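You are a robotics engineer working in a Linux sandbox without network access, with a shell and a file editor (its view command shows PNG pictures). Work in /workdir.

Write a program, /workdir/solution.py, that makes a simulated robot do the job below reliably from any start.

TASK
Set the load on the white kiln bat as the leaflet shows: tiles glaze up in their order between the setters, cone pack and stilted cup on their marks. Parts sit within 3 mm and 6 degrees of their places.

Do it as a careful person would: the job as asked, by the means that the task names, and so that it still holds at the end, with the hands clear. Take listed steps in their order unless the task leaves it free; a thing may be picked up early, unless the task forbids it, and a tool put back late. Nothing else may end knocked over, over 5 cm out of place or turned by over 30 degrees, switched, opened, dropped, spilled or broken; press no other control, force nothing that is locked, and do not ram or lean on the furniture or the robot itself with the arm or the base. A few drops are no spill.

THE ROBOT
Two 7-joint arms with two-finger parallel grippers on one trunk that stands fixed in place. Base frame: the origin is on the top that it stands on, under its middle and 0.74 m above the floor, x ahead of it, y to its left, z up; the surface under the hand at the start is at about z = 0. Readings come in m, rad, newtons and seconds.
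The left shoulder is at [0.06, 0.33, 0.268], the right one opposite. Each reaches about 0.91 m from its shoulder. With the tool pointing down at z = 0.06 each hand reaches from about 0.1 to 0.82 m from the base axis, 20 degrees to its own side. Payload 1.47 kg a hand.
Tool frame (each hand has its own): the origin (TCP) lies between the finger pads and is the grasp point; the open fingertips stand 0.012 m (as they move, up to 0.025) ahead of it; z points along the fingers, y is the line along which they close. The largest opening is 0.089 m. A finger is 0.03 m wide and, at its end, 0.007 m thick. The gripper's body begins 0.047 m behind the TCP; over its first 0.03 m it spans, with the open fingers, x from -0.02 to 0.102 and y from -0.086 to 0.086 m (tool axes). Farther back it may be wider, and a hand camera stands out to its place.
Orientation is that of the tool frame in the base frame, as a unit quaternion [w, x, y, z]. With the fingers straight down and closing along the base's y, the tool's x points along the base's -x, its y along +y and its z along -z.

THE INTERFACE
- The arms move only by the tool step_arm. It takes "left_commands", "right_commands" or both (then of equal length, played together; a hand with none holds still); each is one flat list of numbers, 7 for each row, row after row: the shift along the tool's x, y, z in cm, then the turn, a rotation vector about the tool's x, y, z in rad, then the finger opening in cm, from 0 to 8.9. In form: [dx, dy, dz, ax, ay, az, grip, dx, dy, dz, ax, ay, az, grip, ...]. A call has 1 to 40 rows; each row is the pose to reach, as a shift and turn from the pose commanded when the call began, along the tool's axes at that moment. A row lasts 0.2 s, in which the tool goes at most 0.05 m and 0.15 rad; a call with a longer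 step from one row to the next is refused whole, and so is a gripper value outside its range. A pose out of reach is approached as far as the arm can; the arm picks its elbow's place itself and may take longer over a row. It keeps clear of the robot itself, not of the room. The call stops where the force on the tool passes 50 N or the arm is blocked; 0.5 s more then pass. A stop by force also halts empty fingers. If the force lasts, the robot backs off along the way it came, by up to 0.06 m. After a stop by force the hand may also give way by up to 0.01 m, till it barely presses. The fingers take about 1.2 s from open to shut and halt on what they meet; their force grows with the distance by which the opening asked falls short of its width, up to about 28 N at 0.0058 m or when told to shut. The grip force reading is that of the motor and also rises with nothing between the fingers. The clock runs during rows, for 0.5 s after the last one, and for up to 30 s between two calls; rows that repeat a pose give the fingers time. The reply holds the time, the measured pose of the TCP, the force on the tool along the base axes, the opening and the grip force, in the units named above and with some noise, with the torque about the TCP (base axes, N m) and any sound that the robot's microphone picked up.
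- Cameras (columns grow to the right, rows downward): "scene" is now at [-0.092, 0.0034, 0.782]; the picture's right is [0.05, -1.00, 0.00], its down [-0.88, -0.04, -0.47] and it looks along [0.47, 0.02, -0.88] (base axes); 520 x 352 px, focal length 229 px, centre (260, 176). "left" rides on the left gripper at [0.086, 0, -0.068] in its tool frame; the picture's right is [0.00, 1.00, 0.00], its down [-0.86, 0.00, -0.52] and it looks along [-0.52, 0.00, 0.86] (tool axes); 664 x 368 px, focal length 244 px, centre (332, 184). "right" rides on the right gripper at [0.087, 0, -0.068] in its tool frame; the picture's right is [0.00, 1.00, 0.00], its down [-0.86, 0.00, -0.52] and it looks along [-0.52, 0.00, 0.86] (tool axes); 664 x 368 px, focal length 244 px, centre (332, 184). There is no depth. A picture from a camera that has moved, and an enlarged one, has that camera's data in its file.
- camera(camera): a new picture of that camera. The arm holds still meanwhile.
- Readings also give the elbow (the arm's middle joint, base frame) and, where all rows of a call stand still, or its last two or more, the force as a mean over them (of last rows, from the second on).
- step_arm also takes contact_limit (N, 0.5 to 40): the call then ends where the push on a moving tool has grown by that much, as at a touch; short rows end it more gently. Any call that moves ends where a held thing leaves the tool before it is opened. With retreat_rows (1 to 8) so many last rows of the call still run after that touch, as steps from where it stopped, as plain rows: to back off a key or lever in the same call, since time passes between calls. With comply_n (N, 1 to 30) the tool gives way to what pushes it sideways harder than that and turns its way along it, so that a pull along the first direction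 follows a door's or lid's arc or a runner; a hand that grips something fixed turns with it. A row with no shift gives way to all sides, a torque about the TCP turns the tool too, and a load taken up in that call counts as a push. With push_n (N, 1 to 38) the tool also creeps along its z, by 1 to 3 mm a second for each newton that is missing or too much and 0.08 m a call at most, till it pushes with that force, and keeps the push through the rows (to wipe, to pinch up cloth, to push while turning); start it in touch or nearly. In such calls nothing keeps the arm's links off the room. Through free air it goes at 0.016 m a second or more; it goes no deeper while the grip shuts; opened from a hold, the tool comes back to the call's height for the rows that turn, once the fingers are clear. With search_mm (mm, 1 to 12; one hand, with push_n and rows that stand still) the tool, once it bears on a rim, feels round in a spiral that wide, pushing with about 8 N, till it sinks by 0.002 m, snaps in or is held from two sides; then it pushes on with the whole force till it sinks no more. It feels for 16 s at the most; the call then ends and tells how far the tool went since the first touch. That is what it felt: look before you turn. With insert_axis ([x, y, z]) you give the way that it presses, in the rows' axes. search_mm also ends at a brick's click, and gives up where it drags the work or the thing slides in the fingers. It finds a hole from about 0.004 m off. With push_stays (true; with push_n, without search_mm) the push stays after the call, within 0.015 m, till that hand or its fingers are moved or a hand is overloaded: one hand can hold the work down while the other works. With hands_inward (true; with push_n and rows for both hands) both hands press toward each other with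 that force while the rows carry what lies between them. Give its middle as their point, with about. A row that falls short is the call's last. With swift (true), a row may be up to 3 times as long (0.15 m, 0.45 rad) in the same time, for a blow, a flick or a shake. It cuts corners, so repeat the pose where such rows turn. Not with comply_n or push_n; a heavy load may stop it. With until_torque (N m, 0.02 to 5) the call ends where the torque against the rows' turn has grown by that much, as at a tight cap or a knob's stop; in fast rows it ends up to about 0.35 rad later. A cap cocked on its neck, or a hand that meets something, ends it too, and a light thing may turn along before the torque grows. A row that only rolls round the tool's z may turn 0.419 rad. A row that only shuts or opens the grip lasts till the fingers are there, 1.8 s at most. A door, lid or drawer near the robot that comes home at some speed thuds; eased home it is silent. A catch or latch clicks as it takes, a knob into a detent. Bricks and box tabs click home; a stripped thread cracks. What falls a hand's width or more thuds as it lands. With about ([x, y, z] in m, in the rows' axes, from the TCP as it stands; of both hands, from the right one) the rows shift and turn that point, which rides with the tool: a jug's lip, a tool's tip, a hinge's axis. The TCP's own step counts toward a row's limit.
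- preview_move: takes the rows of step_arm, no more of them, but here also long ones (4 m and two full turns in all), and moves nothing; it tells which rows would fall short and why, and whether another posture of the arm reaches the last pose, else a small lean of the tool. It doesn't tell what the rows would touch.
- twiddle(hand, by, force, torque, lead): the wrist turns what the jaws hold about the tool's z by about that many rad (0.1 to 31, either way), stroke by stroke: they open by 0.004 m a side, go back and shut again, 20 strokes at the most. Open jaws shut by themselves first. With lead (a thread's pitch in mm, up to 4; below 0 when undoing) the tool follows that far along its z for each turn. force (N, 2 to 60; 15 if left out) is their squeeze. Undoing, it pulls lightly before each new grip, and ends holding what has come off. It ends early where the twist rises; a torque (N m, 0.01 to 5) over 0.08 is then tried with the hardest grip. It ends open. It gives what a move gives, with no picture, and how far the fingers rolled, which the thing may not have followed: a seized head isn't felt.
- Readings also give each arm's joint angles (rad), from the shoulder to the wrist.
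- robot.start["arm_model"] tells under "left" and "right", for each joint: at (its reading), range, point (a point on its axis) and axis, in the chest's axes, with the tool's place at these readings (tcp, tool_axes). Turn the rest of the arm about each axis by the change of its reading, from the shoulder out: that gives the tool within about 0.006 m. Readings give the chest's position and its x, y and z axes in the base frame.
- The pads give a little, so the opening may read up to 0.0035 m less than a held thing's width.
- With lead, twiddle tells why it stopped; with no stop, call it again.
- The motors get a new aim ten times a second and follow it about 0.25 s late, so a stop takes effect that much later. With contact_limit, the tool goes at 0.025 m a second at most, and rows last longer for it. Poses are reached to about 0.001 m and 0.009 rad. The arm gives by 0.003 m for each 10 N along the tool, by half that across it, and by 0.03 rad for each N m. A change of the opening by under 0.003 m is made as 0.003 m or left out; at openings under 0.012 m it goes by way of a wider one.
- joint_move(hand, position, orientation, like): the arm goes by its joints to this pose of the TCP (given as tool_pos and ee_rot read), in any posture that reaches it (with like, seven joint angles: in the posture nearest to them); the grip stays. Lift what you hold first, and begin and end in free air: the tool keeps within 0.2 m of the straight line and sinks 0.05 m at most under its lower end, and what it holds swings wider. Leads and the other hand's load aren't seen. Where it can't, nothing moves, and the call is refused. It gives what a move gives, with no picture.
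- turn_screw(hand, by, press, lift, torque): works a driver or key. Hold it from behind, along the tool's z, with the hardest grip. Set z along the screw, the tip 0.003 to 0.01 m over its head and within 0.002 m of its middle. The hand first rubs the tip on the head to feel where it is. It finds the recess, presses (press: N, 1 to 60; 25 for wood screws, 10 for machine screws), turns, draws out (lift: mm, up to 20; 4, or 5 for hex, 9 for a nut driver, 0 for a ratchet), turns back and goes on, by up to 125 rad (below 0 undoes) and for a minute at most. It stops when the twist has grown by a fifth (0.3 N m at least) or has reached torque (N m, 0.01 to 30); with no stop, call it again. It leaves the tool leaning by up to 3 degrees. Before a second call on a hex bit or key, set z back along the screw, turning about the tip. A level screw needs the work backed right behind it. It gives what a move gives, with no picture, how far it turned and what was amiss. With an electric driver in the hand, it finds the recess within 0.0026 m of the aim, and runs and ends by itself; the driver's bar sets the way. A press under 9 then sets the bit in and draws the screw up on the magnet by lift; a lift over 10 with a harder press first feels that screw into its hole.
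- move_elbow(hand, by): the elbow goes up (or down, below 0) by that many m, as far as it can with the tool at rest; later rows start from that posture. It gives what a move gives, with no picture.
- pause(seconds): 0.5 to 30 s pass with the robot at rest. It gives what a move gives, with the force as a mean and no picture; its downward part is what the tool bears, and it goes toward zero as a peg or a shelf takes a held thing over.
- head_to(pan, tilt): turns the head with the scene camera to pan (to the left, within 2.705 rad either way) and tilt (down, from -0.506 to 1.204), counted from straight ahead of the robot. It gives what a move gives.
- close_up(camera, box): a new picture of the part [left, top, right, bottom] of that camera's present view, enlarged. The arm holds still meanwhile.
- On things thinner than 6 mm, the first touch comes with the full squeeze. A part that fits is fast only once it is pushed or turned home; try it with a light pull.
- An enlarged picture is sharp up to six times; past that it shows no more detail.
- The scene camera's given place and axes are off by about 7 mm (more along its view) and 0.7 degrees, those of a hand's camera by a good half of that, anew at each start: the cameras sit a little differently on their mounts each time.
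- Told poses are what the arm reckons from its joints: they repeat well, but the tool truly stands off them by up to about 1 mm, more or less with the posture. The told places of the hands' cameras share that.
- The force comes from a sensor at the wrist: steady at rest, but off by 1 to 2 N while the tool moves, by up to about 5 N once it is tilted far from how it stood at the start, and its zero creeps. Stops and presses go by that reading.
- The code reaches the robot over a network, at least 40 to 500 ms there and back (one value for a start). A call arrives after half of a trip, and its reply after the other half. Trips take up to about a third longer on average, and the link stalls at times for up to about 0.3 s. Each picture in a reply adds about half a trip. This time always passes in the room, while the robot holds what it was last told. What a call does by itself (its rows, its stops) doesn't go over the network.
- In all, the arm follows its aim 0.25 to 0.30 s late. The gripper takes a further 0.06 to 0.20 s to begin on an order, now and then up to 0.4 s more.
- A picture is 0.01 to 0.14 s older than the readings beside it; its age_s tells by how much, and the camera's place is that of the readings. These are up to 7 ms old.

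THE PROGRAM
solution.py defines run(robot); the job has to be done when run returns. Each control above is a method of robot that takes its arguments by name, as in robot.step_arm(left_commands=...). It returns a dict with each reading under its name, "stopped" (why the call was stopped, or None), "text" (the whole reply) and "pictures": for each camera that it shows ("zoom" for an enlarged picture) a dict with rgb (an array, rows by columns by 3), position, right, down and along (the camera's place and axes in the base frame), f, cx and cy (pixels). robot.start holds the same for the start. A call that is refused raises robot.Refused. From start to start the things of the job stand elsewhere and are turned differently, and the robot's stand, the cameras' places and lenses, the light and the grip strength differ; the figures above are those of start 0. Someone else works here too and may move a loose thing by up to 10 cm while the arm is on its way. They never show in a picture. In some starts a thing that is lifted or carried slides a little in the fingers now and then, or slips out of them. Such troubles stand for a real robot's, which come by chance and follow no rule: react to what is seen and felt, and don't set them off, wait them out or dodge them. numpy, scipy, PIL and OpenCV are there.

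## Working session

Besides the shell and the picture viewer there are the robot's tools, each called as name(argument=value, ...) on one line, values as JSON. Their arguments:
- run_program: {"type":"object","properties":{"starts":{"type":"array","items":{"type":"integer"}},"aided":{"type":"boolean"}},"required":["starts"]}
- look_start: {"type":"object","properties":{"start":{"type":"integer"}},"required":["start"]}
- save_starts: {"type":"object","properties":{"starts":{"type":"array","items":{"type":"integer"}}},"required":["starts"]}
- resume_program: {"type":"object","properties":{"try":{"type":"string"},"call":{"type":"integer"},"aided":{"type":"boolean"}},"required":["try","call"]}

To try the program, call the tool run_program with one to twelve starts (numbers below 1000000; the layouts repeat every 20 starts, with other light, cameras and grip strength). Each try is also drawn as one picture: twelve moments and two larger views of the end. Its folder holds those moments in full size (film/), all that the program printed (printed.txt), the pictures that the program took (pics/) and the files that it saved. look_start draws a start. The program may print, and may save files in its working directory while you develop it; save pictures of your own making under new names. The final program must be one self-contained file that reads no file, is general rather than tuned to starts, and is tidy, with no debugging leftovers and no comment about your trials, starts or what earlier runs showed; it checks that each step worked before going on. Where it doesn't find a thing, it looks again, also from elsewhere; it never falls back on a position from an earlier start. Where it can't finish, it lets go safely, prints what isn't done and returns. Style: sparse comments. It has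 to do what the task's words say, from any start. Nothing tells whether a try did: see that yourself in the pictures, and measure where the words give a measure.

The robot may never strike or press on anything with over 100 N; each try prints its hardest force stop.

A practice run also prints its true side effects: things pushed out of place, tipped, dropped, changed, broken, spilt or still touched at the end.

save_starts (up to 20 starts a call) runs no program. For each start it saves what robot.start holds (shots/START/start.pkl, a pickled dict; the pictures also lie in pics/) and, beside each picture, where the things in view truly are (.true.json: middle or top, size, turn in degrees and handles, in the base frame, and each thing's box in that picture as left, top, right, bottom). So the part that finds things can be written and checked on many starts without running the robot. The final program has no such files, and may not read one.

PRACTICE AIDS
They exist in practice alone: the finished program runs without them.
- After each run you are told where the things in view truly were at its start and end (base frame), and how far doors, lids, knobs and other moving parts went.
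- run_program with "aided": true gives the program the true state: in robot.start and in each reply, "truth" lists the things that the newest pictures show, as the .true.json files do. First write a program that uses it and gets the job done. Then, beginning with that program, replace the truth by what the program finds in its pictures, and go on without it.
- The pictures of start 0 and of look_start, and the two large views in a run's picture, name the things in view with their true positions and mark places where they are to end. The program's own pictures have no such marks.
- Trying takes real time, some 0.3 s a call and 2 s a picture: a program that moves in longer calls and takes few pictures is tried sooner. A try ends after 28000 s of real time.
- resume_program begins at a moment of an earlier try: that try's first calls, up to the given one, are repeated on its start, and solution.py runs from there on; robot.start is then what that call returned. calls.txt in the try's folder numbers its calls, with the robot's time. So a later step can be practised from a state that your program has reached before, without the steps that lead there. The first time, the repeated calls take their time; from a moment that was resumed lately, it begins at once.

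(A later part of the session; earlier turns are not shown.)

```bash
cd /workdir; cat dev/p3_vision.py
```

```text
# ---------------------------------------------------------------- vision

LEVEL = np.array([0.02, 0.02, 1e-5, 1e-5, 1e-5, 0.5])
ANY_HEIGHT = np.array([0.02, 0.02, 0.02, 1e-5, 1e-5, 0.5])
LOOSE = np.array([0.02, 0.02, 0.02, 0.1, 0.1, 0.5])
GRIPPED = np.array([0.01, 0.001, 0.01, 0.003, 0.2, 0.02])
SAGGED = np.array([1e-5, 0.001, 0.01, 1e-5, 1e-5, 0.02])


def chroma(rgb):
    log = np.log(rgb + 3)
    return np.stack([log[..., 0] - log[..., 1], log[..., 2] - log[..., 1]], -1)


def brightness(rgb):
    return np.log(rgb.mean(-1) + 8)


def likeness(rgb, colour):
    d = np.array(CHROMA[colour]) - NEUTRAL
    w = (chroma(rgb) - NEUTRAL) / (d @ d)
    along, across = w @ d, abs(w @ np.array([-d[1], d[0]]))
    return np.clip(np.minimum(along, 1) - 1.1 * across / np.maximum(along, 1), 0, 1)


def sample(image, uv):
    uv = (uv - 0.5).astype(np.float32)
    return cv2.remap(image, uv[..., 0], uv[..., 1], cv2.INTER_LINEAR, borderMode=cv2.BORDER_REPLICATE)


class View:
    def __init__(self, pic, fix=np.eye(4), blinds=()):
        axes = Rotation.from_matrix(np.column_stack([pic['right'], pic['down'], pic['along']]))
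        self.told = frame(pic['position'], axes.as_matrix())
        self.T = self.told @ fix
        self.rgb = cv2.GaussianBlur(np.asarray(pic['rgb'], np.float32), (0, 0), 0.8)
        self.f, self.centre = pic['f'], np.array([pic['cx'], pic['cy']])
        self.size = np.array(self.rgb.shape[1::-1])
        self.blinds = list(blinds)

    @property
    def eye(self):
        return self.T[:3, 3]

    def project(self, points):
        c = (points - self.eye) @ self.T[:3, :3]
        return self.centre + self.f * c[..., :2] / np.maximum(c[..., 2:], 1e-3)

    def on_plane(self, uv, z):
        ray = self.T[:3, :3] @ np.r_[(np.asarray(uv) - self.centre) / self.f, 1]
        return self.eye + ray * (z - self.eye[2]) / ray[2]

    def shows(self, uv, margin=2):
        return ((uv > margin) & (uv < self.size - margin)).all(-1)

    def pixel(self, T):
        """Size of a pixel at that pose, in m."""
        return max((T[:3, 3] - self.eye) @ self.T[:3, 2], 0.03) / self.f

    def plan(self, xs, ys, z):
        """The picture laid on the level plane at height z, and where it is valid."""
        points = np.stack(np.broadcast_arrays(xs[:, None], ys[None, :], z), -1)
        uv = self.project(points)
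        return sample(self.rgb, uv), self.shows(uv)


def cue_map(rgb, valid, cue, cell):
    if cue in CHROMA:
        return np.clip(likeness(rgb, cue) * 1.6 - 0.2, 0, 1)
    light, ab = brightness(rgb), chroma(rgb)
    warmth = ab[..., 0] - ab[..., 1]
    if cue == 'tan':
        return np.clip((warmth - 0.40) / 0.1, 0, 1) * np.clip((1.0 - warmth) / 0.1, 0, 1)
    if cue == 'white':
        dim = np.percentile(light[valid], 75) - 0.45 if valid.any() else 0
        return np.clip((0.48 - warmth) / 0.1, 0, 1) * np.clip((light - dim) / 0.2, 0, 1)
    size, depth = (15 * MM, 0.6) if cue == 'spot' else (6 * MM, 0.12)
    disc = cv2.getStructuringElement(cv2.MORPH_ELLIPSE, (int(size / cell) | 1,) * 2)
    dip = np.clip(cv2.morphologyEx(light, cv2.MORPH_BLACKHAT, disc) / depth, 0, 1)
    return dip if cue == 'spot' else cv2.dilate(dip, np.ones((3, 3)))


def search(view, part, z, area, count=4):
    """Rough level poses of the part at height z within area (x0, x1, y0, y1), with their scores."""
    cell = 2 * MM if part is BAT else 1.5 * MM
    pad = int((part.radius + 0.025) / cell)
    nx, ny = int((area[1] - area[0]) / cell), int((area[3] - area[2]) / cell)
    xs, ys = area[0] + np.arange(-pad, nx + pad) * cell, area[2] + np.arange(-pad, ny + pad) * cell
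    maps = []
    for cue, points, wanted in part.probes:
        rgb, valid = view.plan(xs, ys, z + points[0, 2])
        value = cue_map(rgb, valid, cue, cell)
        maps.append(np.where(valid, value if wanted else 1 - value, 0.3).astype(np.float32))
    span = 2 * np.pi / (2 if part is CONES else part.fold) if part.fold else 1e-3
    best, best_yaw = np.zeros((nx, ny), np.float32), np.zeros((nx, ny), np.float32)
    for yaw in np.arange(0, span, min(2.2 * cell / part.radius, 8 * DEG)):
        score = np.ones_like(best)
        for (_, points, _), value in zip(part.probes, maps):
            shifts = np.rint(apply(flat(0, 0, 0, yaw), points)[:, :2] / cell).astype(int) + pad
            score *= 0.1 + 0.9 / len(shifts) * sum(value[i:i + nx, j:j + ny] for i, j in shifts)
        best_yaw[score > best] = yaw
        np.maximum(best, score, out=best)
    poses = []
    for _ in range(count):
        i, j = np.unravel_index(best.argmax(), best.shape)
        if best[i, j] < 0.12:
            break
        poses.append((flat(xs[i + pad], ys[j + pad], z, best_yaw[i, j]), best[i, j]))
        cv2.circle(best, (int(j), int(i)), int(0.015 / cell), 0, -1)
    return poses


def silhouette(view, outline, T, spacing):
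    """Model points along the outline's silhouette, with their outward normals in the picture."""
    uv = view.project(apply(T, outline.points))
    hull = cv2.convexHull(uv.astype(np.float32), returnPoints=False).ravel()
    after = np.roll(hull, -1)
    side = uv[after] - uv[hull]
    length = norm(side, axis=1) + 1e-9
    ends = np.cumsum(length)
    n = int(np.clip(ends[-1] / spacing, 10, 160))
    at = (np.arange(n) + 0.5) * ends[-1] / n
    k = np.searchsorted(ends, at)
    back = ((ends[k] - at) / length[k])[:, None]
    P = outline.points[hull[k]] * back + outline.points[after[k]] * (1 - back)
    normals = side[k, ::-1] * (1, -1) / length[k, None]
    normals *= np.sign(((uv[hull[k]] - uv[hull].mean(0)) * normals).sum(1))[:, None]
    keep = outline.keep(P) if outline.keep else slice(None)
    return P[keep], normals[keep]


def find_edges(view, uv, normals, cue, reach, line_width):
    """Offset (px) of the best edge along each normal, and how sure it is (0 to 1)."""
    steps = np.arange(-int(reach) - 8, int(reach) + 9)
    at = uv[:, None] + normals[:, None] * steps[None, :, None]
    sideways = normals[:, None, ::-1] * (1, -1)
    rgb = sum(sample(view.rgb, at + k * sideways) for k in (-1, 0, 1)) / 3

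    def shifted(a, k):
        return np.roll(a, -k, axis=1)

    def drop(a):
        return (shifted(a, -2) + shifted(a, -3) - shifted(a, 2) - shifted(a, 3)) / 2

    light = brightness(rgb)
    sharp = norm(shifted(rgb, 1) - shifted(rgb, -1), axis=-1)
    if cue == 'line':
        k = int(np.clip(line_width / 2 + 2, 2, 6))
        sure = (np.minimum(shifted(light, k), shifted(light, -k)) - light) / 0.15
        sharp = -cv2.GaussianBlur(rgb.mean(-1), (0, 1), max(line_width / 3, 0.3))
    elif cue in CHROMA:
        sure = drop(likeness(rgb, cue)) / 0.45
    elif cue == 'any':
        sure = np.minimum(norm(drop(np.log(rgb + 8)), axis=-1), 2 * sharp / (rgb.mean(-1) + 8)) / 0.3
    else:
        sure = drop(light) / (0.25 if cue == 'light' else -0.4)
    peak = (sharp >= shifted(sharp, 1)) & (sharp > shifted(sharp, -1)) & (abs(steps) <= reach)
    merit = np.where(peak, np.clip(sure, 0, 1.3) * np.exp(-0.8 * (steps / reach) ** 2), 0)
    rows, k = np.arange(len(uv)), np.clip(merit.argmax(1), 1, len(steps) - 2)
    a, b, c = sharp[rows, k - 1], sharp[rows, k], sharp[rows, k + 1]
    offset = steps[k] + np.clip(0.5 * (a - c) / np.minimum(a - 2 * b + c, -1e-6), -1, 1)
    return offset, np.where(merit[rows, k] > 0.1, np.clip(sure[rows, k], 0, 1), 0)


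def match(view, part, T, reach, blinds, main_only):
    found = []
    pixel = view.pixel(T)
    for outline in part.outlines:
        if main_only and not outline.main:
            continue
        P, normals = silhouette(view, outline, T, max(3, 1.2 * MM / pixel))
        X = apply(T, P)
        uv = view.project(X)
        own = posed(T, part.blinds) if outline.main else []
        ok = view.shows(uv, 4) & ~hidden(view.eye, X, view.blinds + list(blinds) + own)
        if ok.any():
            offset, sure = find_edges(view, uv[ok], normals[ok], outline.cue, reach, 1.2 * MM / pixel)
            edge = uv[ok] + normals[ok] * offset[:, None]
            found.append((P[ok], normals[ok], edge, sure, np.full(ok.sum(), outline.main)))
    return [np.concatenate(column) for column in zip(*found)]


def fit(view, part, T, give=LEVEL, reach=5 * MM, blinds=()):
    """Pulls the pose onto the picture's edges; gives it with the share of edges that agree."""
    start, pixel = T, view.pixel(T)
    stiffness = 1 / np.asarray(give) ** 2
    if not part.fold:
        stiffness = np.r_[stiffness[:5], 1e10]
    tight = max(0.45 * MM / pixel, 1.0)
    for stage in (1, 1, 0.6, 0.35, 0.2, 0, 0):
        span = max(stage * reach / pixel, 2 * tight)
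        found = match(view, part, T, span, blinds, stage > 0.5)
        if not found or len(found[0]) < 12:
            return T, 0.0
        P, normals, edge, sure, main = found

        def misfit(pose):
            return ((view.project(apply(pose, P)) - edge) * normals).sum(1)

        for soft in (span / 2, span / 3, span / 4):
            r = misfit(T)
            J = np.stack([(misfit(T @ twist(e * 1e-6)) - r) / 1e-6 for e in np.eye(6)], 1)
            w = sure * np.where(main, 1, 0.5) / (1 + (r / soft) ** 2) ** 2 / (2 * tight) ** 2
            H = J.T @ (J * w[:, None]) + np.diag(stiffness)
            T = T @ twist(-np.linalg.solve(H, J.T @ (w * r) + stiffness * untwist(inv(start) @ T)))
    agree = (abs(misfit(T)) < tight) * np.clip(2 * sure, 0, 1)
    if main.sum() < 12:
        return T, 0.0
    return T, 0.75 * agree[main].mean() + 0.25 * agree.mean()


def best(fits):
    return max(fits, key=lambda found: found[1])


def either_way(part, T):
    return [T, T @ flat(0, 0, 0, np.pi)] if part is CONES else [T]


def detect(view, part, area, heights, give=LEVEL, blinds=(), count=3):
    """Poses at which the picture shows the part, each with its sureness, the surest first."""
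    found = []
    for z in heights:
        for rough, score in search(view, part, z, area, count):
            if score > 0.4:
                T, quality = best(fit(view, part, T, give, blinds=blinds) for T in either_way(part, rough))
                found.append((T, quality * min(score / 0.7, 1)))
    return sorted(found, key=lambda pair: -pair[1])


def aslant(view, part, T, blinds=()):
    """The best fit for a part that may lean on something."""
    top = frame((0, 0, part.height))
    leans = [rot((angle * np.cos(a), angle * np.sin(a), 0))
             for angle, n in ((0.25, 4), (0.55, 8)) for a in np.arange(n) * 2 * np.pi / n]
    rough, _ = best(fit(view, part, guess @ top @ frame(R=R) @ inv(top), LOOSE, 8 * MM, blinds)
                    for guess in either_way(part, T) for R in leans)
    return fit(view, part, rough, LOOSE, blinds=blinds)


def settle(view, part, T, heights, blinds=()):
    """The pose lying level at one of the heights, unless a free pose fits clearly better."""
    free, agreed = best(fit(view, part, guess, LOOSE, blinds=blinds) for guess in either_way(part, T))
    if agreed < 0.75:
        leaning, quality = aslant(view, part, T, blinds)
        if quality > max(agreed + 0.1, 0.7):
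            free, agreed = leaning, quality
    likely = [z for z in heights if abs(z - free[2, 3]) < 10 * MM or abs(z - T[2, 3]) < MM]
    fits = [fit(view, part, levelled(free, z), blinds=blinds) for z in likely]
    if tilt_of(free) > 2.5 * DEG or all(abs(z - free[2, 3]) > 2 * MM for z in likely):
        fits.append((free, agreed - 0.08))
    return best(fits)


def near(T, reach):
    return T[0, 3] - reach, T[0, 3] + reach, T[1, 3] - reach, T[1, 3] + reach


# ---------------------------------------------------------------- the leaflet

LEAN = 30 * DEG
# The tile drawn in steps 2, 4, 6 and 8, from the middle of the sheet's lower edge.
PANELS = np.array([(up * np.sin(LEAN), left, up * np.cos(LEAN))
                   for left, up in ((81, 227), (-79, 227), (161, 140), (1, 140))]) * MM
LEAFLET = [box(z * np.tan(LEAN) - 3, 195, -212, 212, z, z + 19) for z in range(0, 266, 19)]


def read_leaflet(view):
    """The glazes in the order of the steps and the leaflet's pose, or None."""
    blobs = {}
    for glaze in GLAZES:
        _, _, stats, centres = cv2.connectedComponentsWithStats((likeness(view.rgb, glaze) > 0.45).astype(np.uint8))
        sizes = [n * view.pixel(frame(view.on_plane(uv, PANELS[0, 2]))) ** 2 for n, uv in zip(stats[:, 4], centres)]
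        blobs[glaze] = [centres[i] + 0.5 for i in np.argsort(sizes)[::-1] if 150e-6 < sizes[i] < 1000e-6][:4]
    drawn = PANELS[:, :2] @ (1, 1j)
    least, reading = 12 * MM, None
    for order in itertools.permutations(GLAZES):
        for uvs in itertools.product(*(blobs[glaze] for glaze in order)):
            seen = np.array([view.on_plane(uv, z)[:2] @ (1, 1j) for uv, z in zip(uvs, PANELS[:, 2])])
            yaw = np.angle(np.vdot(drawn - drawn.mean(), seen - seen.mean()))
            foot = seen - drawn * np.exp(1j * yaw)
            misfit = abs(foot - foot.mean()).max()
            if misfit < least and abs(yaw) < 70 * DEG:
                least, reading = misfit, (order, flat(foot.mean().real, foot.mean().imag, 0, yaw))
    return reading
```

```bash
cd /workdir; cat dev/p4_arm.py
```

```text
# ---------------------------------------------------------------- the robot

POINT_DOWN = frame(R=np.diag([1.0, -1.0, -1.0]))
OPEN = 0.089
WRIST = 2.85
UPRIGHT = [-0.7, -0.35, 0.0, 2.1, 0.0, 1.4, -1.6]
SHORT = 'it fell short'


def hand_pose(x, y, z, heading, lean=0.0):
    """Fingers down; heading is the side that the hand's camera is on."""
    return flat(x, y, z, heading) @ POINT_DOWN @ frame(R=rot((0, lean, 0)))


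def eased(rows):
    """Shares of the way after each row, with a soft start and stop."""
    n = int(np.ceil(rows))
    way = np.cumsum([0.3, 0.7] + [1] * (n - 2) + [0.7, 0.3] if n > 1 else [0.5, 0.5])
    return way / way[-1]


def line(A, B, step, turn=0.08):
    v = untwist(inv(A) @ B)
    if norm(v) < 1e-4:
        return []
    return [A @ twist(v * t) for t in eased(max(norm(v[:3]) / step, norm(v[3:]) / turn))]


class Camera:
    def __init__(self, robot, name):
        self.robot, self.name = robot, name
        self.pic = robot.start['pictures'][name]
        self.fix = np.eye(4)

    def blinds(self):
        return []

    def whole(self):
        self.pic = self.robot.camera(camera=self.name)['pictures'][self.name]
        return View(self.pic, self.fix, self.blinds())

    def expected(self):
        return View(self.pic, self.fix)

    def around(self, points):
        """An enlarged picture that holds these points."""
        full = self.expected()
        uv = np.clip(full.project(points), 0, full.size)
        low, high = uv.min(0), uv.max(0)
        half = np.clip(((high - low) / full.size).max(), 1 / 5, 1) * full.size / 2
        if half[0] > 0.45 * full.size[0]:
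            return self.whole()
        middle = np.clip((low + high) / 2, half, full.size - half)
        corners = [int(round(c)) for c in np.r_[middle - half, middle + half]]
        reply = self.robot.close_up(camera=self.name, box=corners)
        return View(reply['pictures']['zoom'], self.fix, self.blinds())


class Arm(Camera):
    def __init__(self, robot, name):
        super().__init__(robot, name)
        self.reading = robot.start
        self.side = 1 if name == 'left' else -1
        self.shoulder = (np.array(robot.start['arm_model'][name]['point'][0])
                         + robot.start['chest position'])[:2]
        self.opening = self.gap
        self.mount = inv(self.pose) @ View(self.pic).told
        self.parked = self.cramped = False

    def read(self, key):
        return np.array(self.reading[f'{self.name}_{key}'])

    @property
    def pose(self):
        return frame(self.read('tool_pos'), Rotation.from_quat(np.roll(self.read('ee_rot'), -1)).as_matrix())

    @property
    def gap(self):
        return float(self.read('finger_gap'))

    def pose_in(self, view):
        return view.told @ inv(self.mount)

    def blinds(self):
        return posed(self.pose, finger_boxes(self.gap) + BODY[:1])

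    def expected(self):
        view = View(self.pic)
        view.T = self.pose @ self.mount @ self.fix
        return view

    def polar(self, T):
        """Distance and bearing from the shoulder, and the wrist's turn from its middle."""
        d = T[:2, 3] - self.shoulder
        bearing = np.arctan2(d[1], d[0])
        return np.array([norm(d), bearing, wrap(yaw_of(T) - bearing)])

    def around_shoulder(self, start, goal, step, turn=0.11):
        """Poses from start to goal on an arc; the wrist never passes its end stop."""
        a, b = self.polar(start), self.polar(goal)
        if abs(a[2]) > WRIST + 0.05:
            joint = self.side * self.read('joint angles')[6]
            a[2] = joint + wrap(a[2] - joint)
        lean_a, lean_b = (rot((0, 0, -yaw_of(T))) @ T[:3, :3] for T in (start, goal))
        lean, d, rise = rotvec(lean_b @ lean_a.T), b - a, goal[2, 3] - start[2, 3]
        length = norm([d[0], max(a[0], b[0]) * d[1], rise])
        poses = []
        for t in eased(max(length / step, (abs(d[1] + d[2]) + norm(lean)) / turn)):
            r, bearing, wrist = a + d * t
            x, y = self.shoulder + r * np.array([np.cos(bearing), np.sin(bearing)])
            poses.append(frame((x, y, start[2, 3] + rise * t), rot((0, 0, bearing + wrist)) @ rot(lean * t) @ lean_a))
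        return poses

    def sweep(self, start, goal, step):
        """Poses from start to goal; close to its own foot the hand only moves straight in and out."""
        def outside(T):
            r, bearing, _ = self.polar(T)
            return frame(max(0.22 - r, 0) * np.array([np.cos(bearing), np.sin(bearing), 0])) @ T

        a, b = (start, goal) if alike(start, goal, 0.05, 0.3) else (outside(start), outside(goal))
        return line(start, a, step) + self.around_shoulder(a, b, step) + line(b, goal, step)

    def commands(self, poses):
        steps = [untwist(inv(self.pose) @ T) for T in poses]
        rows = [np.r_[v[:3] * 100, v[3:], min(self.opening, OPEN) * 100] for v in steps]
        return {self.name + '_commands': np.round(rows, 5).ravel().tolist()}

    def legs_in_reach(self, legs):
        """How many of these lists of poses the arm could follow, one after the other."""
        share = 40 // len(legs)
        poses = [leg[round(i)] for leg in legs for i in np.linspace(0, len(leg) - 1, share + 1)[1:]]
        short = re.search(r'fall short\D*(\d+)', self.robot.preview_move(**self.commands(poses))['text'])
        return (int(short[1]) - 1) // share if short else len(legs)

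    def play(self, poses, **options):
        """Runs through the poses; gives why the arm stopped, or None."""
        while poses:
            turned = [i for i, T in enumerate(poses) if i and norm(rotvec(inv(self.pose) @ T)) > 2.8]
            count = min(turned + [len(poses), 40])
            self.reading = self.robot.step_arm(**self.commands(poses[:count]), **options)
            self.parked = False
            if self.reading['stopped']:
                return self.reading['stopped']
            if not alike(self.pose, poses[count - 1], 10 * MM, 0.06):
                self.cramped = True
                return SHORT
            poses = poses[count:]
        return None

    def raise_elbow(self):
        if self.read('elbow')[2] < 0.4:
            self.reading = self.robot.move_elbow(hand=self.name, by=0.25)

    def move(self, goal, step=0.02, **options):
        return self.play(line(self.pose, goal, step) + [goal], **options)

    def jaws(self, opening):
        self.opening = opening
        return self.play([self.pose] * 2)

    def rise(self, height):
        return self.move(lifted(self.pose, height), 0.012)

    def unwind(self):
        """Goes by the joints to an upright posture over the parking place."""
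        self.rise(max(0.36 - self.pose[2, 3], 0))
        T = lifted(self.parking(), 0.04)
        quaternion = np.roll(Rotation.from_matrix(T[:3, :3]).as_quat(), 1)
        self.reading = self.robot.joint_move(hand=self.name, position=T[:3, 3].tolist(),
                                             orientation=quaternion.tolist(), like=UPRIGHT)
        self.cramped = False

    def parking(self):
        x, y = self.shoulder + 0.38 * np.array([np.cos(0.7), self.side * np.sin(0.7)])
        return hand_pose(x, y, 0.32, self.side * -0.9)


def camera_seat(shots):
    """The camera's true seat, the bat's pose and the worst misfit, from (view, bat pose) pairs."""
    in_camera = [(view.told, inv(view.T) @ T) for view, T in shots]

    def misfit(v):
        fix, bat = twist(v[:6]), flat(*v[6:])
        rows = [untwist(inv(bat) @ told @ fix @ C) / ([0.6 * MM] * 3 + [0.25 * DEG] * 2 + [0.15 * DEG])
                for told, C in in_camera]
        prior = v[:6] / ([5 * MM] * 3 + [0.6 * DEG] * 3)
        return np.concatenate(rows + [prior, [(v[8] - BAT_TOP) / (0.7 * MM)]])

    T = shots[0][1]
    result = least_squares(misfit, np.r_[np.zeros(6), T[:3, 3], yaw_of(T)], loss='soft_l1', x_scale=1e-3)
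    return twist(result.x[:6]), flat(*result.x[6:]), abs(result.fun).max()
```

```bash
cd /workdir; cat dev/p5_job.py
```

```text
# ---------------------------------------------------------------- the job

HOVER = 35 * MM
SURE = 0.5
TOLERANCE = 1.8 * MM, 3.5 * DEG
LAST_TOLERANCE = 2.6 * MM, 5 * DEG


class Mishap(Exception):
    """Something went wrong that another attempt may put right."""


class Stuck(Exception):
    """The job cannot go on."""


class Thing:
    def __init__(self, part, pose):
        self.part, self.pose = part, pose
        self.seat = None  # its pose on the bat, once it is set

    @property
    def boxes(self):
        return posed(self.pose, self.part.boxes)

    @property
    def corners(self):
        return apply(self.pose, self.part.corners)


class Load:
    """A thing in a hand. The grip is the tool's pose in the thing's frame."""

    def __init__(self, thing, arm, grip, bias=np.eye(4)):
        self.thing, self.part, self.origin = thing, thing.part, thing.pose
        self.arm, self.grip, self.bias = arm, grip, bias

    @property
    def pose(self):
        return self.arm.pose @ inv(self.grip)


class Step:
    def __init__(self, part, x, y, z):
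        self.part, self.place = part, flat(x * MM, y * MM, z)
        self.thing = None

    @property
    def done(self):
        return self.thing is not None and self.thing.seat is not None

    def error(self, seat):
        """Distance and angle by which this pose on the bat misses the place."""
        off = inv(self.place) @ seat
        return norm(off[:3, 3]), self.part.turn(off)


class Plan:
    """The arm, its tool's pose in the part's frame, and the part's symmetric turns at both ends."""

    def __init__(self, cost, arm, grasp, opening, at_pick, at_goal):
        self.cost, self.arm, self.grasp, self.opening = cost, arm, grasp, opening
        self.at_pick, self.at_goal = at_pick, at_goal


def steps_for(order):
    steps = []
    for tier, glaze in enumerate(order):
        if tier:
            steps.append(Step(SETTER, STACK_X, 0, (tier - 1) * TIER))
        steps.append(Step(TILES[glaze], STACK_X, 0, tier * TIER))
    return steps + [Step(CONES, *CONES_AT, 0), Step(STILT, *CUP_AT, 0), Step(CUP, *CUP_AT, STILT_HEIGHT)]


def grasps(part):
    """Tool poses in the part's frame, each with what it costs."""
    leans = {SETTER: (0, 0.25, -0.25, 0.45, -0.45), STILT: (0,)}.get(part, (0, 0.25, -0.25))
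    for heading in (0, np.pi)[:1 + part.fold % 2]:
        for lean in leans:
            tip = frame(part.hold + (0, 0, 0.015 * abs(lean)))
            yield tip @ hand_pose(0, 0, 0, heading, lean) @ frame((0, 0, -tip_reach(part.width))), 12 * abs(lean)


def standoff(part):
    return max(0.06, part.height + 0.015)


def strain(arm, T):
    """How awkward this pose is for the arm."""
    r = arm.polar(T @ frame((0, 0, -0.27)))[0]
    wrist = abs(arm.polar(T)[2])
    if not 0.16 < r < 0.70 or wrist > WRIST:
        return np.inf
    return (max(0.25 - r, 0) / 0.025) ** 2 + (max(r - 0.55, 0) / 0.08) ** 2 + (max(wrist - 2.0, 0) / 0.5) ** 2


class Job:
    def __init__(self, robot):
        self.robot = robot
        self.scene = Camera(robot, 'scene')
        self.arms = [Arm(robot, 'left'), Arm(robot, 'right')]
        self.bat = self.leaflet = self.load = None
        self.things, self.steps = [], []
        self.vacated = []  # places on the board from which parts were taken
        self.setbacks = []  # (arm, tool pose, cost) of what did not work in this step
        self.last_seen = {}

    # ------------------------------------------------------------ what is known

    def others(self, thing=None):
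        return [t for t in self.things + [self.bat] if t not in (thing, None)]

    def boxes(self, but=None):
        return [b for t in self.others(but) for b in t.boxes]

    def blinds(self, thing):
        """What may hide the thing."""
        return [b for t in self.others(thing) if t is not self.bat and apart(t.pose, thing.pose) < 0.25
                for b in t.boxes]

    def leaflet_boxes(self):
        return [] if self.leaflet is None else posed(self.leaflet, LEAFLET)

    def loose(self, part=None):
        return [t for t in self.things if t.seat is None and part in (None, t.part)]

    def missing(self):
        wanted = [step.part for step in self.steps]
        for thing in self.things:
            wanted.remove(thing.part)
        return wanted

    def heights(self, part):
        """Where the part's origin may lie: on its usual supports, on the bat, on the table or the stack."""
        pins = part.rest[-1] - BOARD_TOP
        tops = [t.pose[2, 3] + TIER for t in self.things if t.part is SETTER and t.seat is not None]
        return list(part.rest) + [z + pins for z in [BAT_TOP, 0] + sorted(tops)[-1:]]

    def move_bat(self, T):
        self.bat.pose = T
        for thing in self.things:
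            if thing.seat is not None:
                thing.pose = T @ thing.seat

    def is_free(self, part, T, but=None):
        """No known thing stands where this one is thought to be."""
        if clearance(apply(T, part.cloud[::7]), self.leaflet_boxes()) < 0:
            return False
        rivals = [t for t in self.others(but) if t.part is part or {t.part, part} == {SETTER, STILT}]
        return all(apart(T, t.pose) > 0.3 * (part.radius + t.part.radius) or T[2, 3] - t.pose[2, 3] > 0.03
                   for t in rivals)

    def forget(self, thing):
        self.things.remove(thing)
        self.last_seen[thing.part] = thing.pose
        for step in self.steps:
            if step.thing is thing:
                step.thing = None

    # ------------------------------------------------------------ moving about

    def route(self, arm, start, goal, load=None):
        """Poses from start to goal over everything; a load is kept as low as is safe."""
        cloud = hand_cloud(load.part.width if load else round(max(arm.opening, arm.gap), 2))[::2]
        margin, step = (12 * MM, 0.016) if load else (25 * MM, 0.03)
        boxes = [b for t in self.others(load and load.thing) for b in posed(t.pose, [t.part.bounds])]
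        boxes += self.leaflet_boxes() + [box(-2000, 2000, -2000, 2000, 0, RAIL_TOP / MM)]
        path = arm.sweep(start, goal, step)
        if load:
            cloud = np.vstack([cloud, apply(inv(load.grip), load.part.cloud)])
            path = [lifted(T, min(start[2, 3], goal[2, 3]) - T[2, 3]) for T in path[:-1]] + [goal]
        z = np.array([start[2, 3]] + [T[2, 3] + rise_needed(apply(T, cloud), boxes, margin) for T in path])
        z = np.maximum(z, np.maximum(np.r_[z[1:], 0], np.r_[0, z[:-1]]))
        z = np.minimum(np.maximum.accumulate(z), np.maximum.accumulate(z[::-1])[::-1])
        z = (z - 0.018 * abs(np.subtract.outer(*[np.arange(len(z))] * 2))).max(1)
        path = [lifted(T, height - T[2, 3]) for T, height in zip([start] + path, z)]
        return line(start, path[0], step) + path[1:] + line(path[-1], goal, step) + [goal]

    def travel(self, arm, goal, roughly=False):
        stopped = arm.play(self.route(arm, arm.pose, goal, self.load if self.load and self.load.arm is arm else None))
        self.expect(arm, None if roughly and stopped == SHORT else stopped)

    def expect(self, arm, stopped):
        """Raises if the load has gone or the move was cut short."""
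        if self.load and self.load.arm.gap < self.load.part.width - 5 * MM:
            lost, self.load = self.load, None
            lost.thing.pose = lost.pose
            self.forget(lost.thing)
            raise Mishap('it slipped out of the fingers')
        if stopped:
            raise Mishap(f'the {arm.name} arm stopped: {stopped[:80]}')

    def park(self, arm):
        if not arm.parked:
            if not arm.cramped:
                self.travel(arm, arm.parking(), roughly=True)
            if arm.cramped:
                arm.unwind()
            arm.raise_elbow()
            arm.parked = True

    def use(self, arm):
        for other in self.arms:
            if other is not arm:
                self.park(other)

    def view_over(self, T, height):
        """The arm that has brought its camera over the place, or None."""
        def cost(option):
            rise = rise_needed(apply(option[1], hand_cloud(OPEN)), self.leaflet_boxes(), 0.03)
            return strain(*option) + option[0].parked + 100 * rise

        arm, pose = min(((arm, hand_pose(*T[:2, 3], height, arm.polar(T)[1] + turn) @ frame((-0.03, 0, 0)))
                         for arm in self.arms for turn in (-1.6, 0, 1.6, -2.4, 2.4)), key=cost)
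        if cost((arm, pose)) > 20:
            return None
        self.use(arm)
        self.travel(arm, pose, roughly=True)
        return arm

    # ------------------------------------------------------------ looking

    def find_bat_and_leaflet(self):
        for head in (None, (0, 0.95), (0.4, 1.05), (-0.4, 1.05)):
            if head:
                self.robot.head_to(pan=head[0], tilt=head[1])
            for rough, _ in search(self.scene.whole(), BAT, BAT_TOP, (0.1, 0.65, -0.55, 0.55), 3):
                if not self.bat:
                    view = self.scene.around(rough[:3, 3] + grid((-170, 170), (-170, 170), (0,)))
                    for T, sure in detect(view, BAT, near(rough, 0.06), BAT.rest, ANY_HEIGHT)[:1]:
                        if sure > SURE:
                            self.bat = Thing(BAT, levelled(T, BAT_TOP))
            for aside in (0, 0.25, -0.25) if self.bat else ():
                zone = self.bat.pose[:3, 3] + (0, aside, 0) + grid((180, 480), (-300, 300), (0, 220))
                order, self.leaflet = read_leaflet(self.scene.around(zone)) or (None, None)
                if order:
                    return order
        raise Stuck('the leaflet could not be read' if self.bat else 'the kiln bat was not found')

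    def sight_bat(self, view, give=LEVEL):
        """The bat's pose as this picture shows it, or None."""
        blinds = self.blinds(self.bat)
        T, quality = fit(view, BAT, self.bat.pose, give, 8 * MM, blinds)
        if quality < 0.7:
            T, quality = best([(T, quality)] + detect(view, BAT, near(T, 0.13), BAT.rest, give, blinds))
        return T if quality > SURE else None

    def calibrate(self, arm):
        """Finds how the hand's camera truly sits, from four views of the bat."""
        self.use(arm)
        shots = []
        for wrist, height, lean in ((1.9, 0.17, 0), (0, 0.2, 0.35), (0, 0.15, 0), (-1.9, 0.16, 0)):
            over = hand_pose(*self.bat.pose[:2, 3], height, arm.polar(self.bat.pose)[1] - arm.side * wrist)
            self.travel(arm, over @ frame((0.1 * lean - 0.035, 0, 0), rot((0, lean, 0))), roughly=True)
            view = arm.around(self.bat.corners) if shots else arm.whole()
            T = self.sight_bat(view, LOOSE)
            if T is not None:
                shots.append((view, T))
                self.move_bat(levelled(T, BAT_TOP))
        fix, bat, misfit = camera_seat(shots) if len(shots) == 4 else (None, None, np.inf)
        if misfit > 5:
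            raise Mishap('the views of the bat do not agree')
        arm.fix = fix
        self.move_bat(levelled(bat, BAT_TOP))
        return True

    def align_scene(self):
        """Corrects the head camera's given place by the bat, which the hands have measured."""
        view = self.scene.around(self.bat.corners)
        for seen, sure in detect(view, BAT, near(self.bat.pose, 0.03), BAT.rest, ANY_HEIGHT)[:1]:
            if sure > SURE and alike(seen, self.bat.pose, 0.04, 3 * DEG):
                shift = self.bat.pose @ inv(seen)
                self.scene.fix = inv(view.told) @ shift @ view.T
                self.leaflet = levelled(shift @ self.leaflet, 0)

    def outlooks(self, spot):
        """Groups of (picture, area), first of the spot, then of all the work top, then from the hands."""
        middle = self.bat.pose
        for height in (0.17, 0.26) if spot is not None else ():
            arm = self.view_over(spot, max(height, spot[2, 3] + 0.08))
            if arm:
                yield [(arm.whole(), near(spot, 0.18))]
        for arm in self.arms:
            self.park(arm)
        windows = [frame(middle[:3, 3] + (0.05, aside, 0)) for aside in (-0.27, 0, 0.27)]
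        yield [(self.scene.around(apply(W, grid((-200, 200), (-200, 200), (0,)))), near(W, 0.22)) for W in windows]
        for ahead, aside in itertools.product((0.03, 0.14, -0.05), (0.2, -0.2, 0)):
            spot = frame(middle[:3, 3] + (ahead, aside, 0))
            arm = self.view_over(spot, 0.24)
            if arm:
                yield [(arm.whole(), near(spot, 0.24))]

    def sightings(self, view, area, part):
        """Poses of the part in this picture; one that was lost may lie anyhow."""
        if part not in self.last_seen:
            return detect(view, part, area, part.rest, count=4)
        heights, blinds = self.heights(part), [b for t in self.things for b in t.boxes]
        found = detect(view, part, area, heights, blinds=blinds, count=4)
        found = [(T, sure) for T, sure in found if self.is_free(part, T)]
        if found and found[0][1] > 0.85:
            return found
        rough = [T for T, _ in found[:1] + search(view, part, part.rest[-1] + 10 * MM, area) if self.is_free(part, T)]
        settled = [settle(view, part, T, heights, blinds) for T in rough[:3]]
        return found + [(T, sure) for T, sure in settled if sure > 0.62]

    def hunt(self, spot=None):
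        """Looks for the missing parts until all are found or there is nowhere left to look."""
        for group in self.outlooks(spot):
            for part in dict.fromkeys(self.missing()):
                found = [pair for view, area in group for pair in self.sightings(view, area, part)]
                for T, sure in sorted(found, key=lambda pair: -pair[1]):
                    if sure > SURE and part in self.missing() and self.is_free(part, T):
                        self.things.append(Thing(part, T))
            if not self.missing():
                return

    def refresh(self, view, things):
        """Follows those of the things that the picture shows elsewhere."""
        for thing in things:
            if not view.shows(view.project(thing.pose[:3, 3]), 10) or view.pixel(thing.pose) > 1.5 * MM:
                continue
            part, blinds = thing.part, self.blinds(thing)
            T, quality = fit(view, part, thing.pose, reach=8 * MM, blinds=blinds)
            if quality < 0.7:
                moved = [(P, sure) for P, sure in detect(view, part, near(thing.pose, 0.13), part.rest, blinds=blinds)
                         if self.is_free(part, P, thing) and (apart(P, thing.pose) > 0.02 or part.turn(inv(P) @ thing.pose) > 0.1)]
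                T, quality = best([(T, quality)] + moved)
            if quality > 0.65 and not alike(T, thing.pose, 2 * MM, 3 * DEG):
                thing.pose = T

    def measure(self, arm, thing):
        """Looks closely at the thing from where the hand is; forgets it if it is not there."""
        view, blinds = arm.around(thing.corners), self.blinds(thing)
        heights = [thing.pose[2, 3]] + self.heights(thing.part)
< truncated lines 335-357 >
... * MM, 3)):
                    hand = apply(tool, hand_cloud(part.width + spare))
                    room = clearance(hand, boxes)
                    if room > 1.5 * MM and hand[:, 2].min() > floor:
                        crowding = (max(10 * MM - room, 0) / (4 * MM)) ** 2
                        table[-1].append((turn, tool, part.width + spare, cost + crowding))
                        break
        return table

    def effort(self, arm, tool):
        return strain(arm, tool) + sum(cost for a, T, cost in self.setbacks if a is arm and alike(T, tool, 0.02, 0.15))

    def plan(self, thing, start, goal):
        """The easiest way to take the thing from start to goal in one grasp, or None."""
        plans = []
        for (grasp, price), picks, puts in zip(grasps(thing.part), self.stations(thing, start), self.stations(thing, goal)):
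            for arm in self.arms:
                ends = [(turn, arm.polar(tool), opening, cost + self.effort(arm, tool)) for turn, tool, opening, cost in puts]
                for at_pick, tool, opening, cost in picks:
                    pick = arm.polar(tool)
                    cost += price + self.effort(arm, tool) + 0.5 * arm.parked + 0.3 * abs(pick[2] - arm.polar(arm.pose)[2])
                    plans += [Plan(cost + more + 0.4 * abs((put - pick)[1:].sum()), arm, grasp, (opening, release), at_pick, at_goal)
                              for at_goal, put, release, more in ends]
        return min((p for p in plans if p.cost < 40), key=lambda p: p.cost, default=None)

    def reachable_plan(self, thing, goal):
        """The easiest plan whose whole way the arm can follow, or None."""
        for _ in range(16):
            plan = self.plan(thing, thing.pose, goal)
            if not plan:
                break
            arm = plan.arm
            self.use(arm)
            arm.opening = plan.opening[0]
            pick, put = thing.pose @ plan.at_pick @ plan.grasp, goal @ plan.at_goal @ plan.grasp
            above, hover = lifted(pick, standoff(thing.part)), lifted(put, HOVER)
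            carry = self.route(arm, pick, hover, Load(thing, arm, plan.grasp))
            reached = arm.legs_in_reach([self.route(arm, arm.pose, above), line(above, pick, 0.01), carry, line(hover, put, 0.01)])
            if reached == 4:
                return plan
            self.setbacks += [(arm, pick, (20, 20, 5, 0)[reached]), (arm, put, (0, 0, 5, 20)[reached])]
        return None

    def spots(self, thing):
        """Free places on the board at which the thing could be put down."""
        own = [thing.pose] if abs(thing.pose[2, 3] - thing.part.rest[-1]) < MM else []
        for T in own + self.vacated:
            for yaw in np.arange(0, 2 * np.pi / (thing.part.fold or 12), np.pi / 4):
                spot = flat(T[0, 3], T[1, 3], thing.part.rest[-1], yaw)
                if clearance(apply(spot, thing.part.cloud), self.boxes(thing)) > 8 * MM:
                    yield spot

    def in_the_way(self, thing, goal):
        cloud = apply(goal, thing.part.cloud)
        return [t for t in self.loose() if t is not thing and clearance(cloud, t.boxes) < 3 * MM]

    def detour(self, thing, goal):
        """A (thing, spot) whose moving makes the step possible: a turn of the thing, or a neighbour's removal."""
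        blocking = self.in_the_way(thing, goal)
        routes = []
        for spot in () if blocking else self.spots(thing):
            first = self.plan(thing, thing.pose, spot)
            second = first and self.plan(thing, spot, goal)
            if second:
                routes.append((first.cost + second.cost, thing, spot))
        neighbours = sorted((t for t in self.loose() if t is not thing),
                            key=lambda t: min(apart(t.pose, thing.pose), apart(t.pose, goal)) - t.part.radius)
        for other in () if routes else blocking or neighbours[:2]:
            for spot in self.spots(other):
                plan = min(apart(spot, thing.pose), apart(spot, goal)) > 0.13 and self.plan(other, other.pose, spot)
                if plan:
                    routes.append((plan.cost, other, spot))
            if routes:
                break
        if not routes:
            self.setbacks = []
            self.forget(thing)
            raise Mishap('no hand can take it to its place')
        return min(routes, key=lambda route: route[0])[1:]

    # ------------------------------------------------------------ handling

    def approach(self, thing, goal):
        """Brings a hand over the thing and finds it exactly; gives the plan, or None if there is none."""
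        for _ in range(4):
            plan = self.reachable_plan(thing, goal)
            if not plan:
                return None
            arm, expected = plan.arm, thing.pose
            tool = expected @ plan.at_pick @ plan.grasp
            try:
                self.travel(arm, lifted(tool, standoff(thing.part)))
            except Mishap:
                self.setbacks.append((arm, tool, 10))
                raise
            self.refresh(arm.whole(), self.loose())
            if apart(thing.pose, expected) < 0.03:
                self.measure(arm, thing)
            again = self.plan(thing, thing.pose, goal)
            if again and again.arm is arm and alike(tool, thing.pose @ again.at_pick @ again.grasp, 0.015, 0.2):
                return again
        raise Mishap('it does not keep still')

    def pick(self, thing, plan):
        arm, part = plan.arm, thing.part
        thing.pose = thing.pose @ plan.at_pick
        tool = thing.pose @ plan.grasp
        level = tilt_of(thing.pose) < DEG
        above = lifted(tool, arm.pose[2, 3] - tool[2, 3])
        before = thing.pose @ frame((0, 0, 0.02)) @ plan.grasp
        way = line(above, tool, 5 * MM) if level else line(above, before, 5 * MM) + line(before, tool, 5 * MM)
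        self.setbacks.append((arm, tool, 6))
        arm.opening = plan.opening[0]
        self.expect(arm, arm.play(line(arm.pose, above, 5 * MM) + way + [tool], contact_limit=5))
        arm.jaws(part.width - 8 * MM)
        if abs(arm.gap - part.width) > 4 * MM:
            raise Mishap('the fingers did not close on it')
        view = arm.around(thing.corners)
        T, quality = fit(view, part, thing.pose, LEVEL if level else LOOSE)
        if quality < 0.35 or apart(T, thing.pose) > 8 * MM:
            raise Mishap('it does not sit rightly in the fingers')
        self.setbacks.pop()
        if level and abs(T[2, 3] - part.rest[-1]) < MM and part not in TILES.values():
            self.vacated.append(T)
        thing.pose = T
        self.load = Load(thing, arm, inv(T) @ arm.pose, inv(fit(view, part, T, GRIPPED)[0]) @ T)
        self.expect(arm, arm.move(lifted(arm.pose, 0.02), 8 * MM))

    def regauge(self):
        """Measures again how the load sits in the fingers, as it may have slid."""
        load = self.load
        arm, part, T = load.arm, load.part, load.pose
        view = arm.around(apply(T, part.corners))
        free, quality = fit(view, part, T, GRIPPED)
        if quality < 0.7:
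            pads = arm.pose @ frame((0, 0, tip_reach(part.width) - 8 * MM))
            guesses = [pads @ frame((x, 0, z), rot((0, a, 0))) @ inv(pads) @ T
                       for x in (-6 * MM, 0, 6 * MM) for z in (0, 6 * MM) for a in (-0.2, 0, 0.2)]
            free, quality = best([(free, quality)] + [fit(view, part, guess, GRIPPED) for guess in guesses])
        if quality > 0.4:
            free = free @ load.bias
            sagged, _ = fit(view, part, lifted(T, free[2, 3] - T[2, 3]), SAGGED)
            load.grip = inv(sagged if alike(sagged, free, 2 * MM, 2 * DEG) else free) @ arm.pose
        load.thing.pose = load.pose

    def sight_place(self, view, step):
        """Where the step's part has to go, from its support as this picture shows it."""
        below = [s.thing for s in self.steps if s.part is SETTER and s.done and step.place[0, 3] < 0][-1:]
        for support in below:
            T, quality = fit(view, SETTER, support.pose, blinds=self.load.thing.boxes)
            if quality > SURE:
                self.move_bat(levelled(T @ inv(support.seat), BAT_TOP))
                off = inv(support.seat) @ step.place
                shift = np.clip(off[:2, 3], -0.6 * MM, 0.6 * MM)
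                turn = np.clip(wrap(yaw_of(off), np.pi), -0.4 * DEG, 0.4 * DEG)
                return T @ flat(*shift, TIER, yaw_of(off) - wrap(yaw_of(off), np.pi) + turn)
        T = self.sight_bat(view)
        if T is None:
            raise Mishap('the bat is not where it was')
        self.move_bat(T)
        return T @ step.place

    def lower(self, goal):
        """Lowers the load till it touches; tells whether that was at the goal's height."""
        arm, tool = self.load.arm, goal @ self.load.grip
        stopped = arm.move(lifted(tool, 12 * MM), 5 * MM, contact_limit=4)
        for _ in range(1 if stopped else 2):
            self.expect(arm, None)
            stopped = arm.move(lifted(tool, -6 * MM), 2 * MM, contact_limit=3)
            self.expect(arm, None)
            if stopped and stopped != SHORT and arm.pose[2, 3] - tool[2, 3] < 1.8 * MM:
                return True
        return False

    def release(self, opening):
        load, self.load = self.load, None
        load.thing.pose = load.pose
        load.arm.jaws(opening)
        self.expect(load.arm, load.arm.rise(standoff(load.part)))

    def put(self, plan, goal, step=None):
        arm, load = plan.arm, self.load
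        for _ in range(7):
            hover = lifted(goal @ plan.at_goal @ load.grip, HOVER)
            self.travel(arm, hover)
            self.regauge()
            if step:
                goal = self.sight_place(arm.whole(), step)
            if not alike(hover, lifted(goal @ plan.at_goal @ load.grip, HOVER), 4 * MM, 3 * DEG):
                continue
            if self.lower(goal @ plan.at_goal):
                self.release(plan.opening[1])
                load.thing.pose = goal @ plan.at_goal
                return
            self.expect(arm, arm.move(lifted(arm.pose, 0.02), 8 * MM))
        raise Mishap('it does not settle on its place')

    def inspect(self, arm, steps, tolerance):
        """Measures the steps' parts on the bat; a step is done only if its part is within the tolerance."""
        view = arm.whole()
        T = self.sight_bat(view)
        if T is not None:
            self.move_bat(T)
        self.refresh(view, [t for t in self.loose() if all(t is not step.thing for step in steps)])
        for step in steps:
            self.measure(arm, step.thing)
            seat = inv(self.bat.pose) @ step.thing.pose
            distance, angle = step.error(seat)
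            step.thing.seat = seat if distance < tolerance[0] and angle < tolerance[1] else None
            if not step.done:
                raise Mishap(f'the {step.part.name} sits {distance / MM:.1f} mm and {angle / DEG:.1f} degrees off')

    def attempt(self, step):
        """One go at the step; tells whether it is done."""
        for part, spot in list(self.last_seen.items()):
            self.hunt(spot)
            del self.last_seen[part]
        if not self.loose(step.part):
            self.last_seen[step.part] = None
            raise Mishap('it was not found')
        goal = self.bat.pose @ step.place
        thing = step.thing = step.thing or min(self.loose(step.part), key=lambda t: apart(t.pose, goal))
        plan = not self.in_the_way(thing, goal) and self.approach(thing, goal)
        if plan:
            if not all(np.less(step.error(inv(self.bat.pose) @ thing.pose), TOLERANCE)):
                self.pick(thing, plan)
                self.put(plan, goal, step)
            self.inspect(plan.arm, [step], TOLERANCE)
            plan.arm.raise_elbow()
        else:
            thing, spot = self.detour(thing, goal)
            plan = self.approach(thing, spot)
            if plan:
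                self.pick(thing, plan)
                self.put(plan, spot)
        return step.done

    def review(self):
        """Checks the parts that show on the finished load."""
        arm = self.view_over(self.bat.pose @ frame((0.03, 0, 0)), 0.24)
        if arm:
            self.inspect(arm, [s for s in self.steps[-4:] if s.part is not STILT], LAST_TOLERANCE)
        return True

    def recover(self):
        """Empties the hand and takes it up, clear of the work."""
        if self.load:
            load = self.load
            unfit = apart(load.origin, self.bat.pose) < 0.1 or tilt_of(load.origin) > DEG
            spot = next(self.spots(load.thing), load.origin) if unfit else load.origin
            self.travel(load.arm, lifted(spot @ load.grip, 0.015), roughly=True)
            self.lower(spot)
            self.release(load.part.width + 12 * MM)
        for arm in self.arms:
            if not arm.parked:
                if arm.opening < arm.gap - MM or self.last_seen:
                    arm.jaws(min(arm.gap + 14 * MM, OPEN))
                if arm.pose[2, 3] < 0.2:
                    arm.rise(0.06)
                if arm.cramped:
                    self.park(arm)

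    def persist(self, name, action, *args):
        """Repeats the action, clearing up after each mishap, until it tells that it is done."""
        self.setbacks, tidy = [], True
        for _ in range(10):
            try:
                if not tidy:
                    self.recover()
                tidy = True
                if action(*args):
                    return
            except (Mishap, self.robot.Refused) as mishap:
                print(f'{name}: {mishap}')
                tidy = False
        raise Stuck(f'gave up on the {name}')

    def clear_hands(self):
        for arm in self.arms:
            self.park(arm)
        return True

    def survey(self):
        self.clear_hands()
        self.align_scene()
        self.hunt()
        return True

    def advance(self):
        """Does the steps that are open, in their order, and then checks the whole."""
        for step in self.steps:
            if not step.done:
                self.persist(step.part.name, self.attempt, step)
        return self.review()

    def do(self):
        self.persist('hands', self.clear_hands)
        self.steps = steps_for(self.find_bat_and_leaflet())
        for arm in self.arms:
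            self.persist(f'{arm.name} camera', self.calibrate, arm)
        self.persist('survey', self.survey)
        self.persist('load', self.advance)


def run(robot):
    job = Job(robot)
    try:
        job.do()
        print('The load is set.')
    except Stuck as trouble:
        undone = ', '.join(step.part.name for step in job.steps if not step.done)
        print(f'Stopped: {trouble}. Not done: {undone or ("the last check" if job.steps else "the whole load")}.')
    try:
        job.persist('hands', lambda: (job.load and job.recover()) or job.clear_hands())
    except Stuck as trouble:
        print(f'Stopped: {trouble}.')
```

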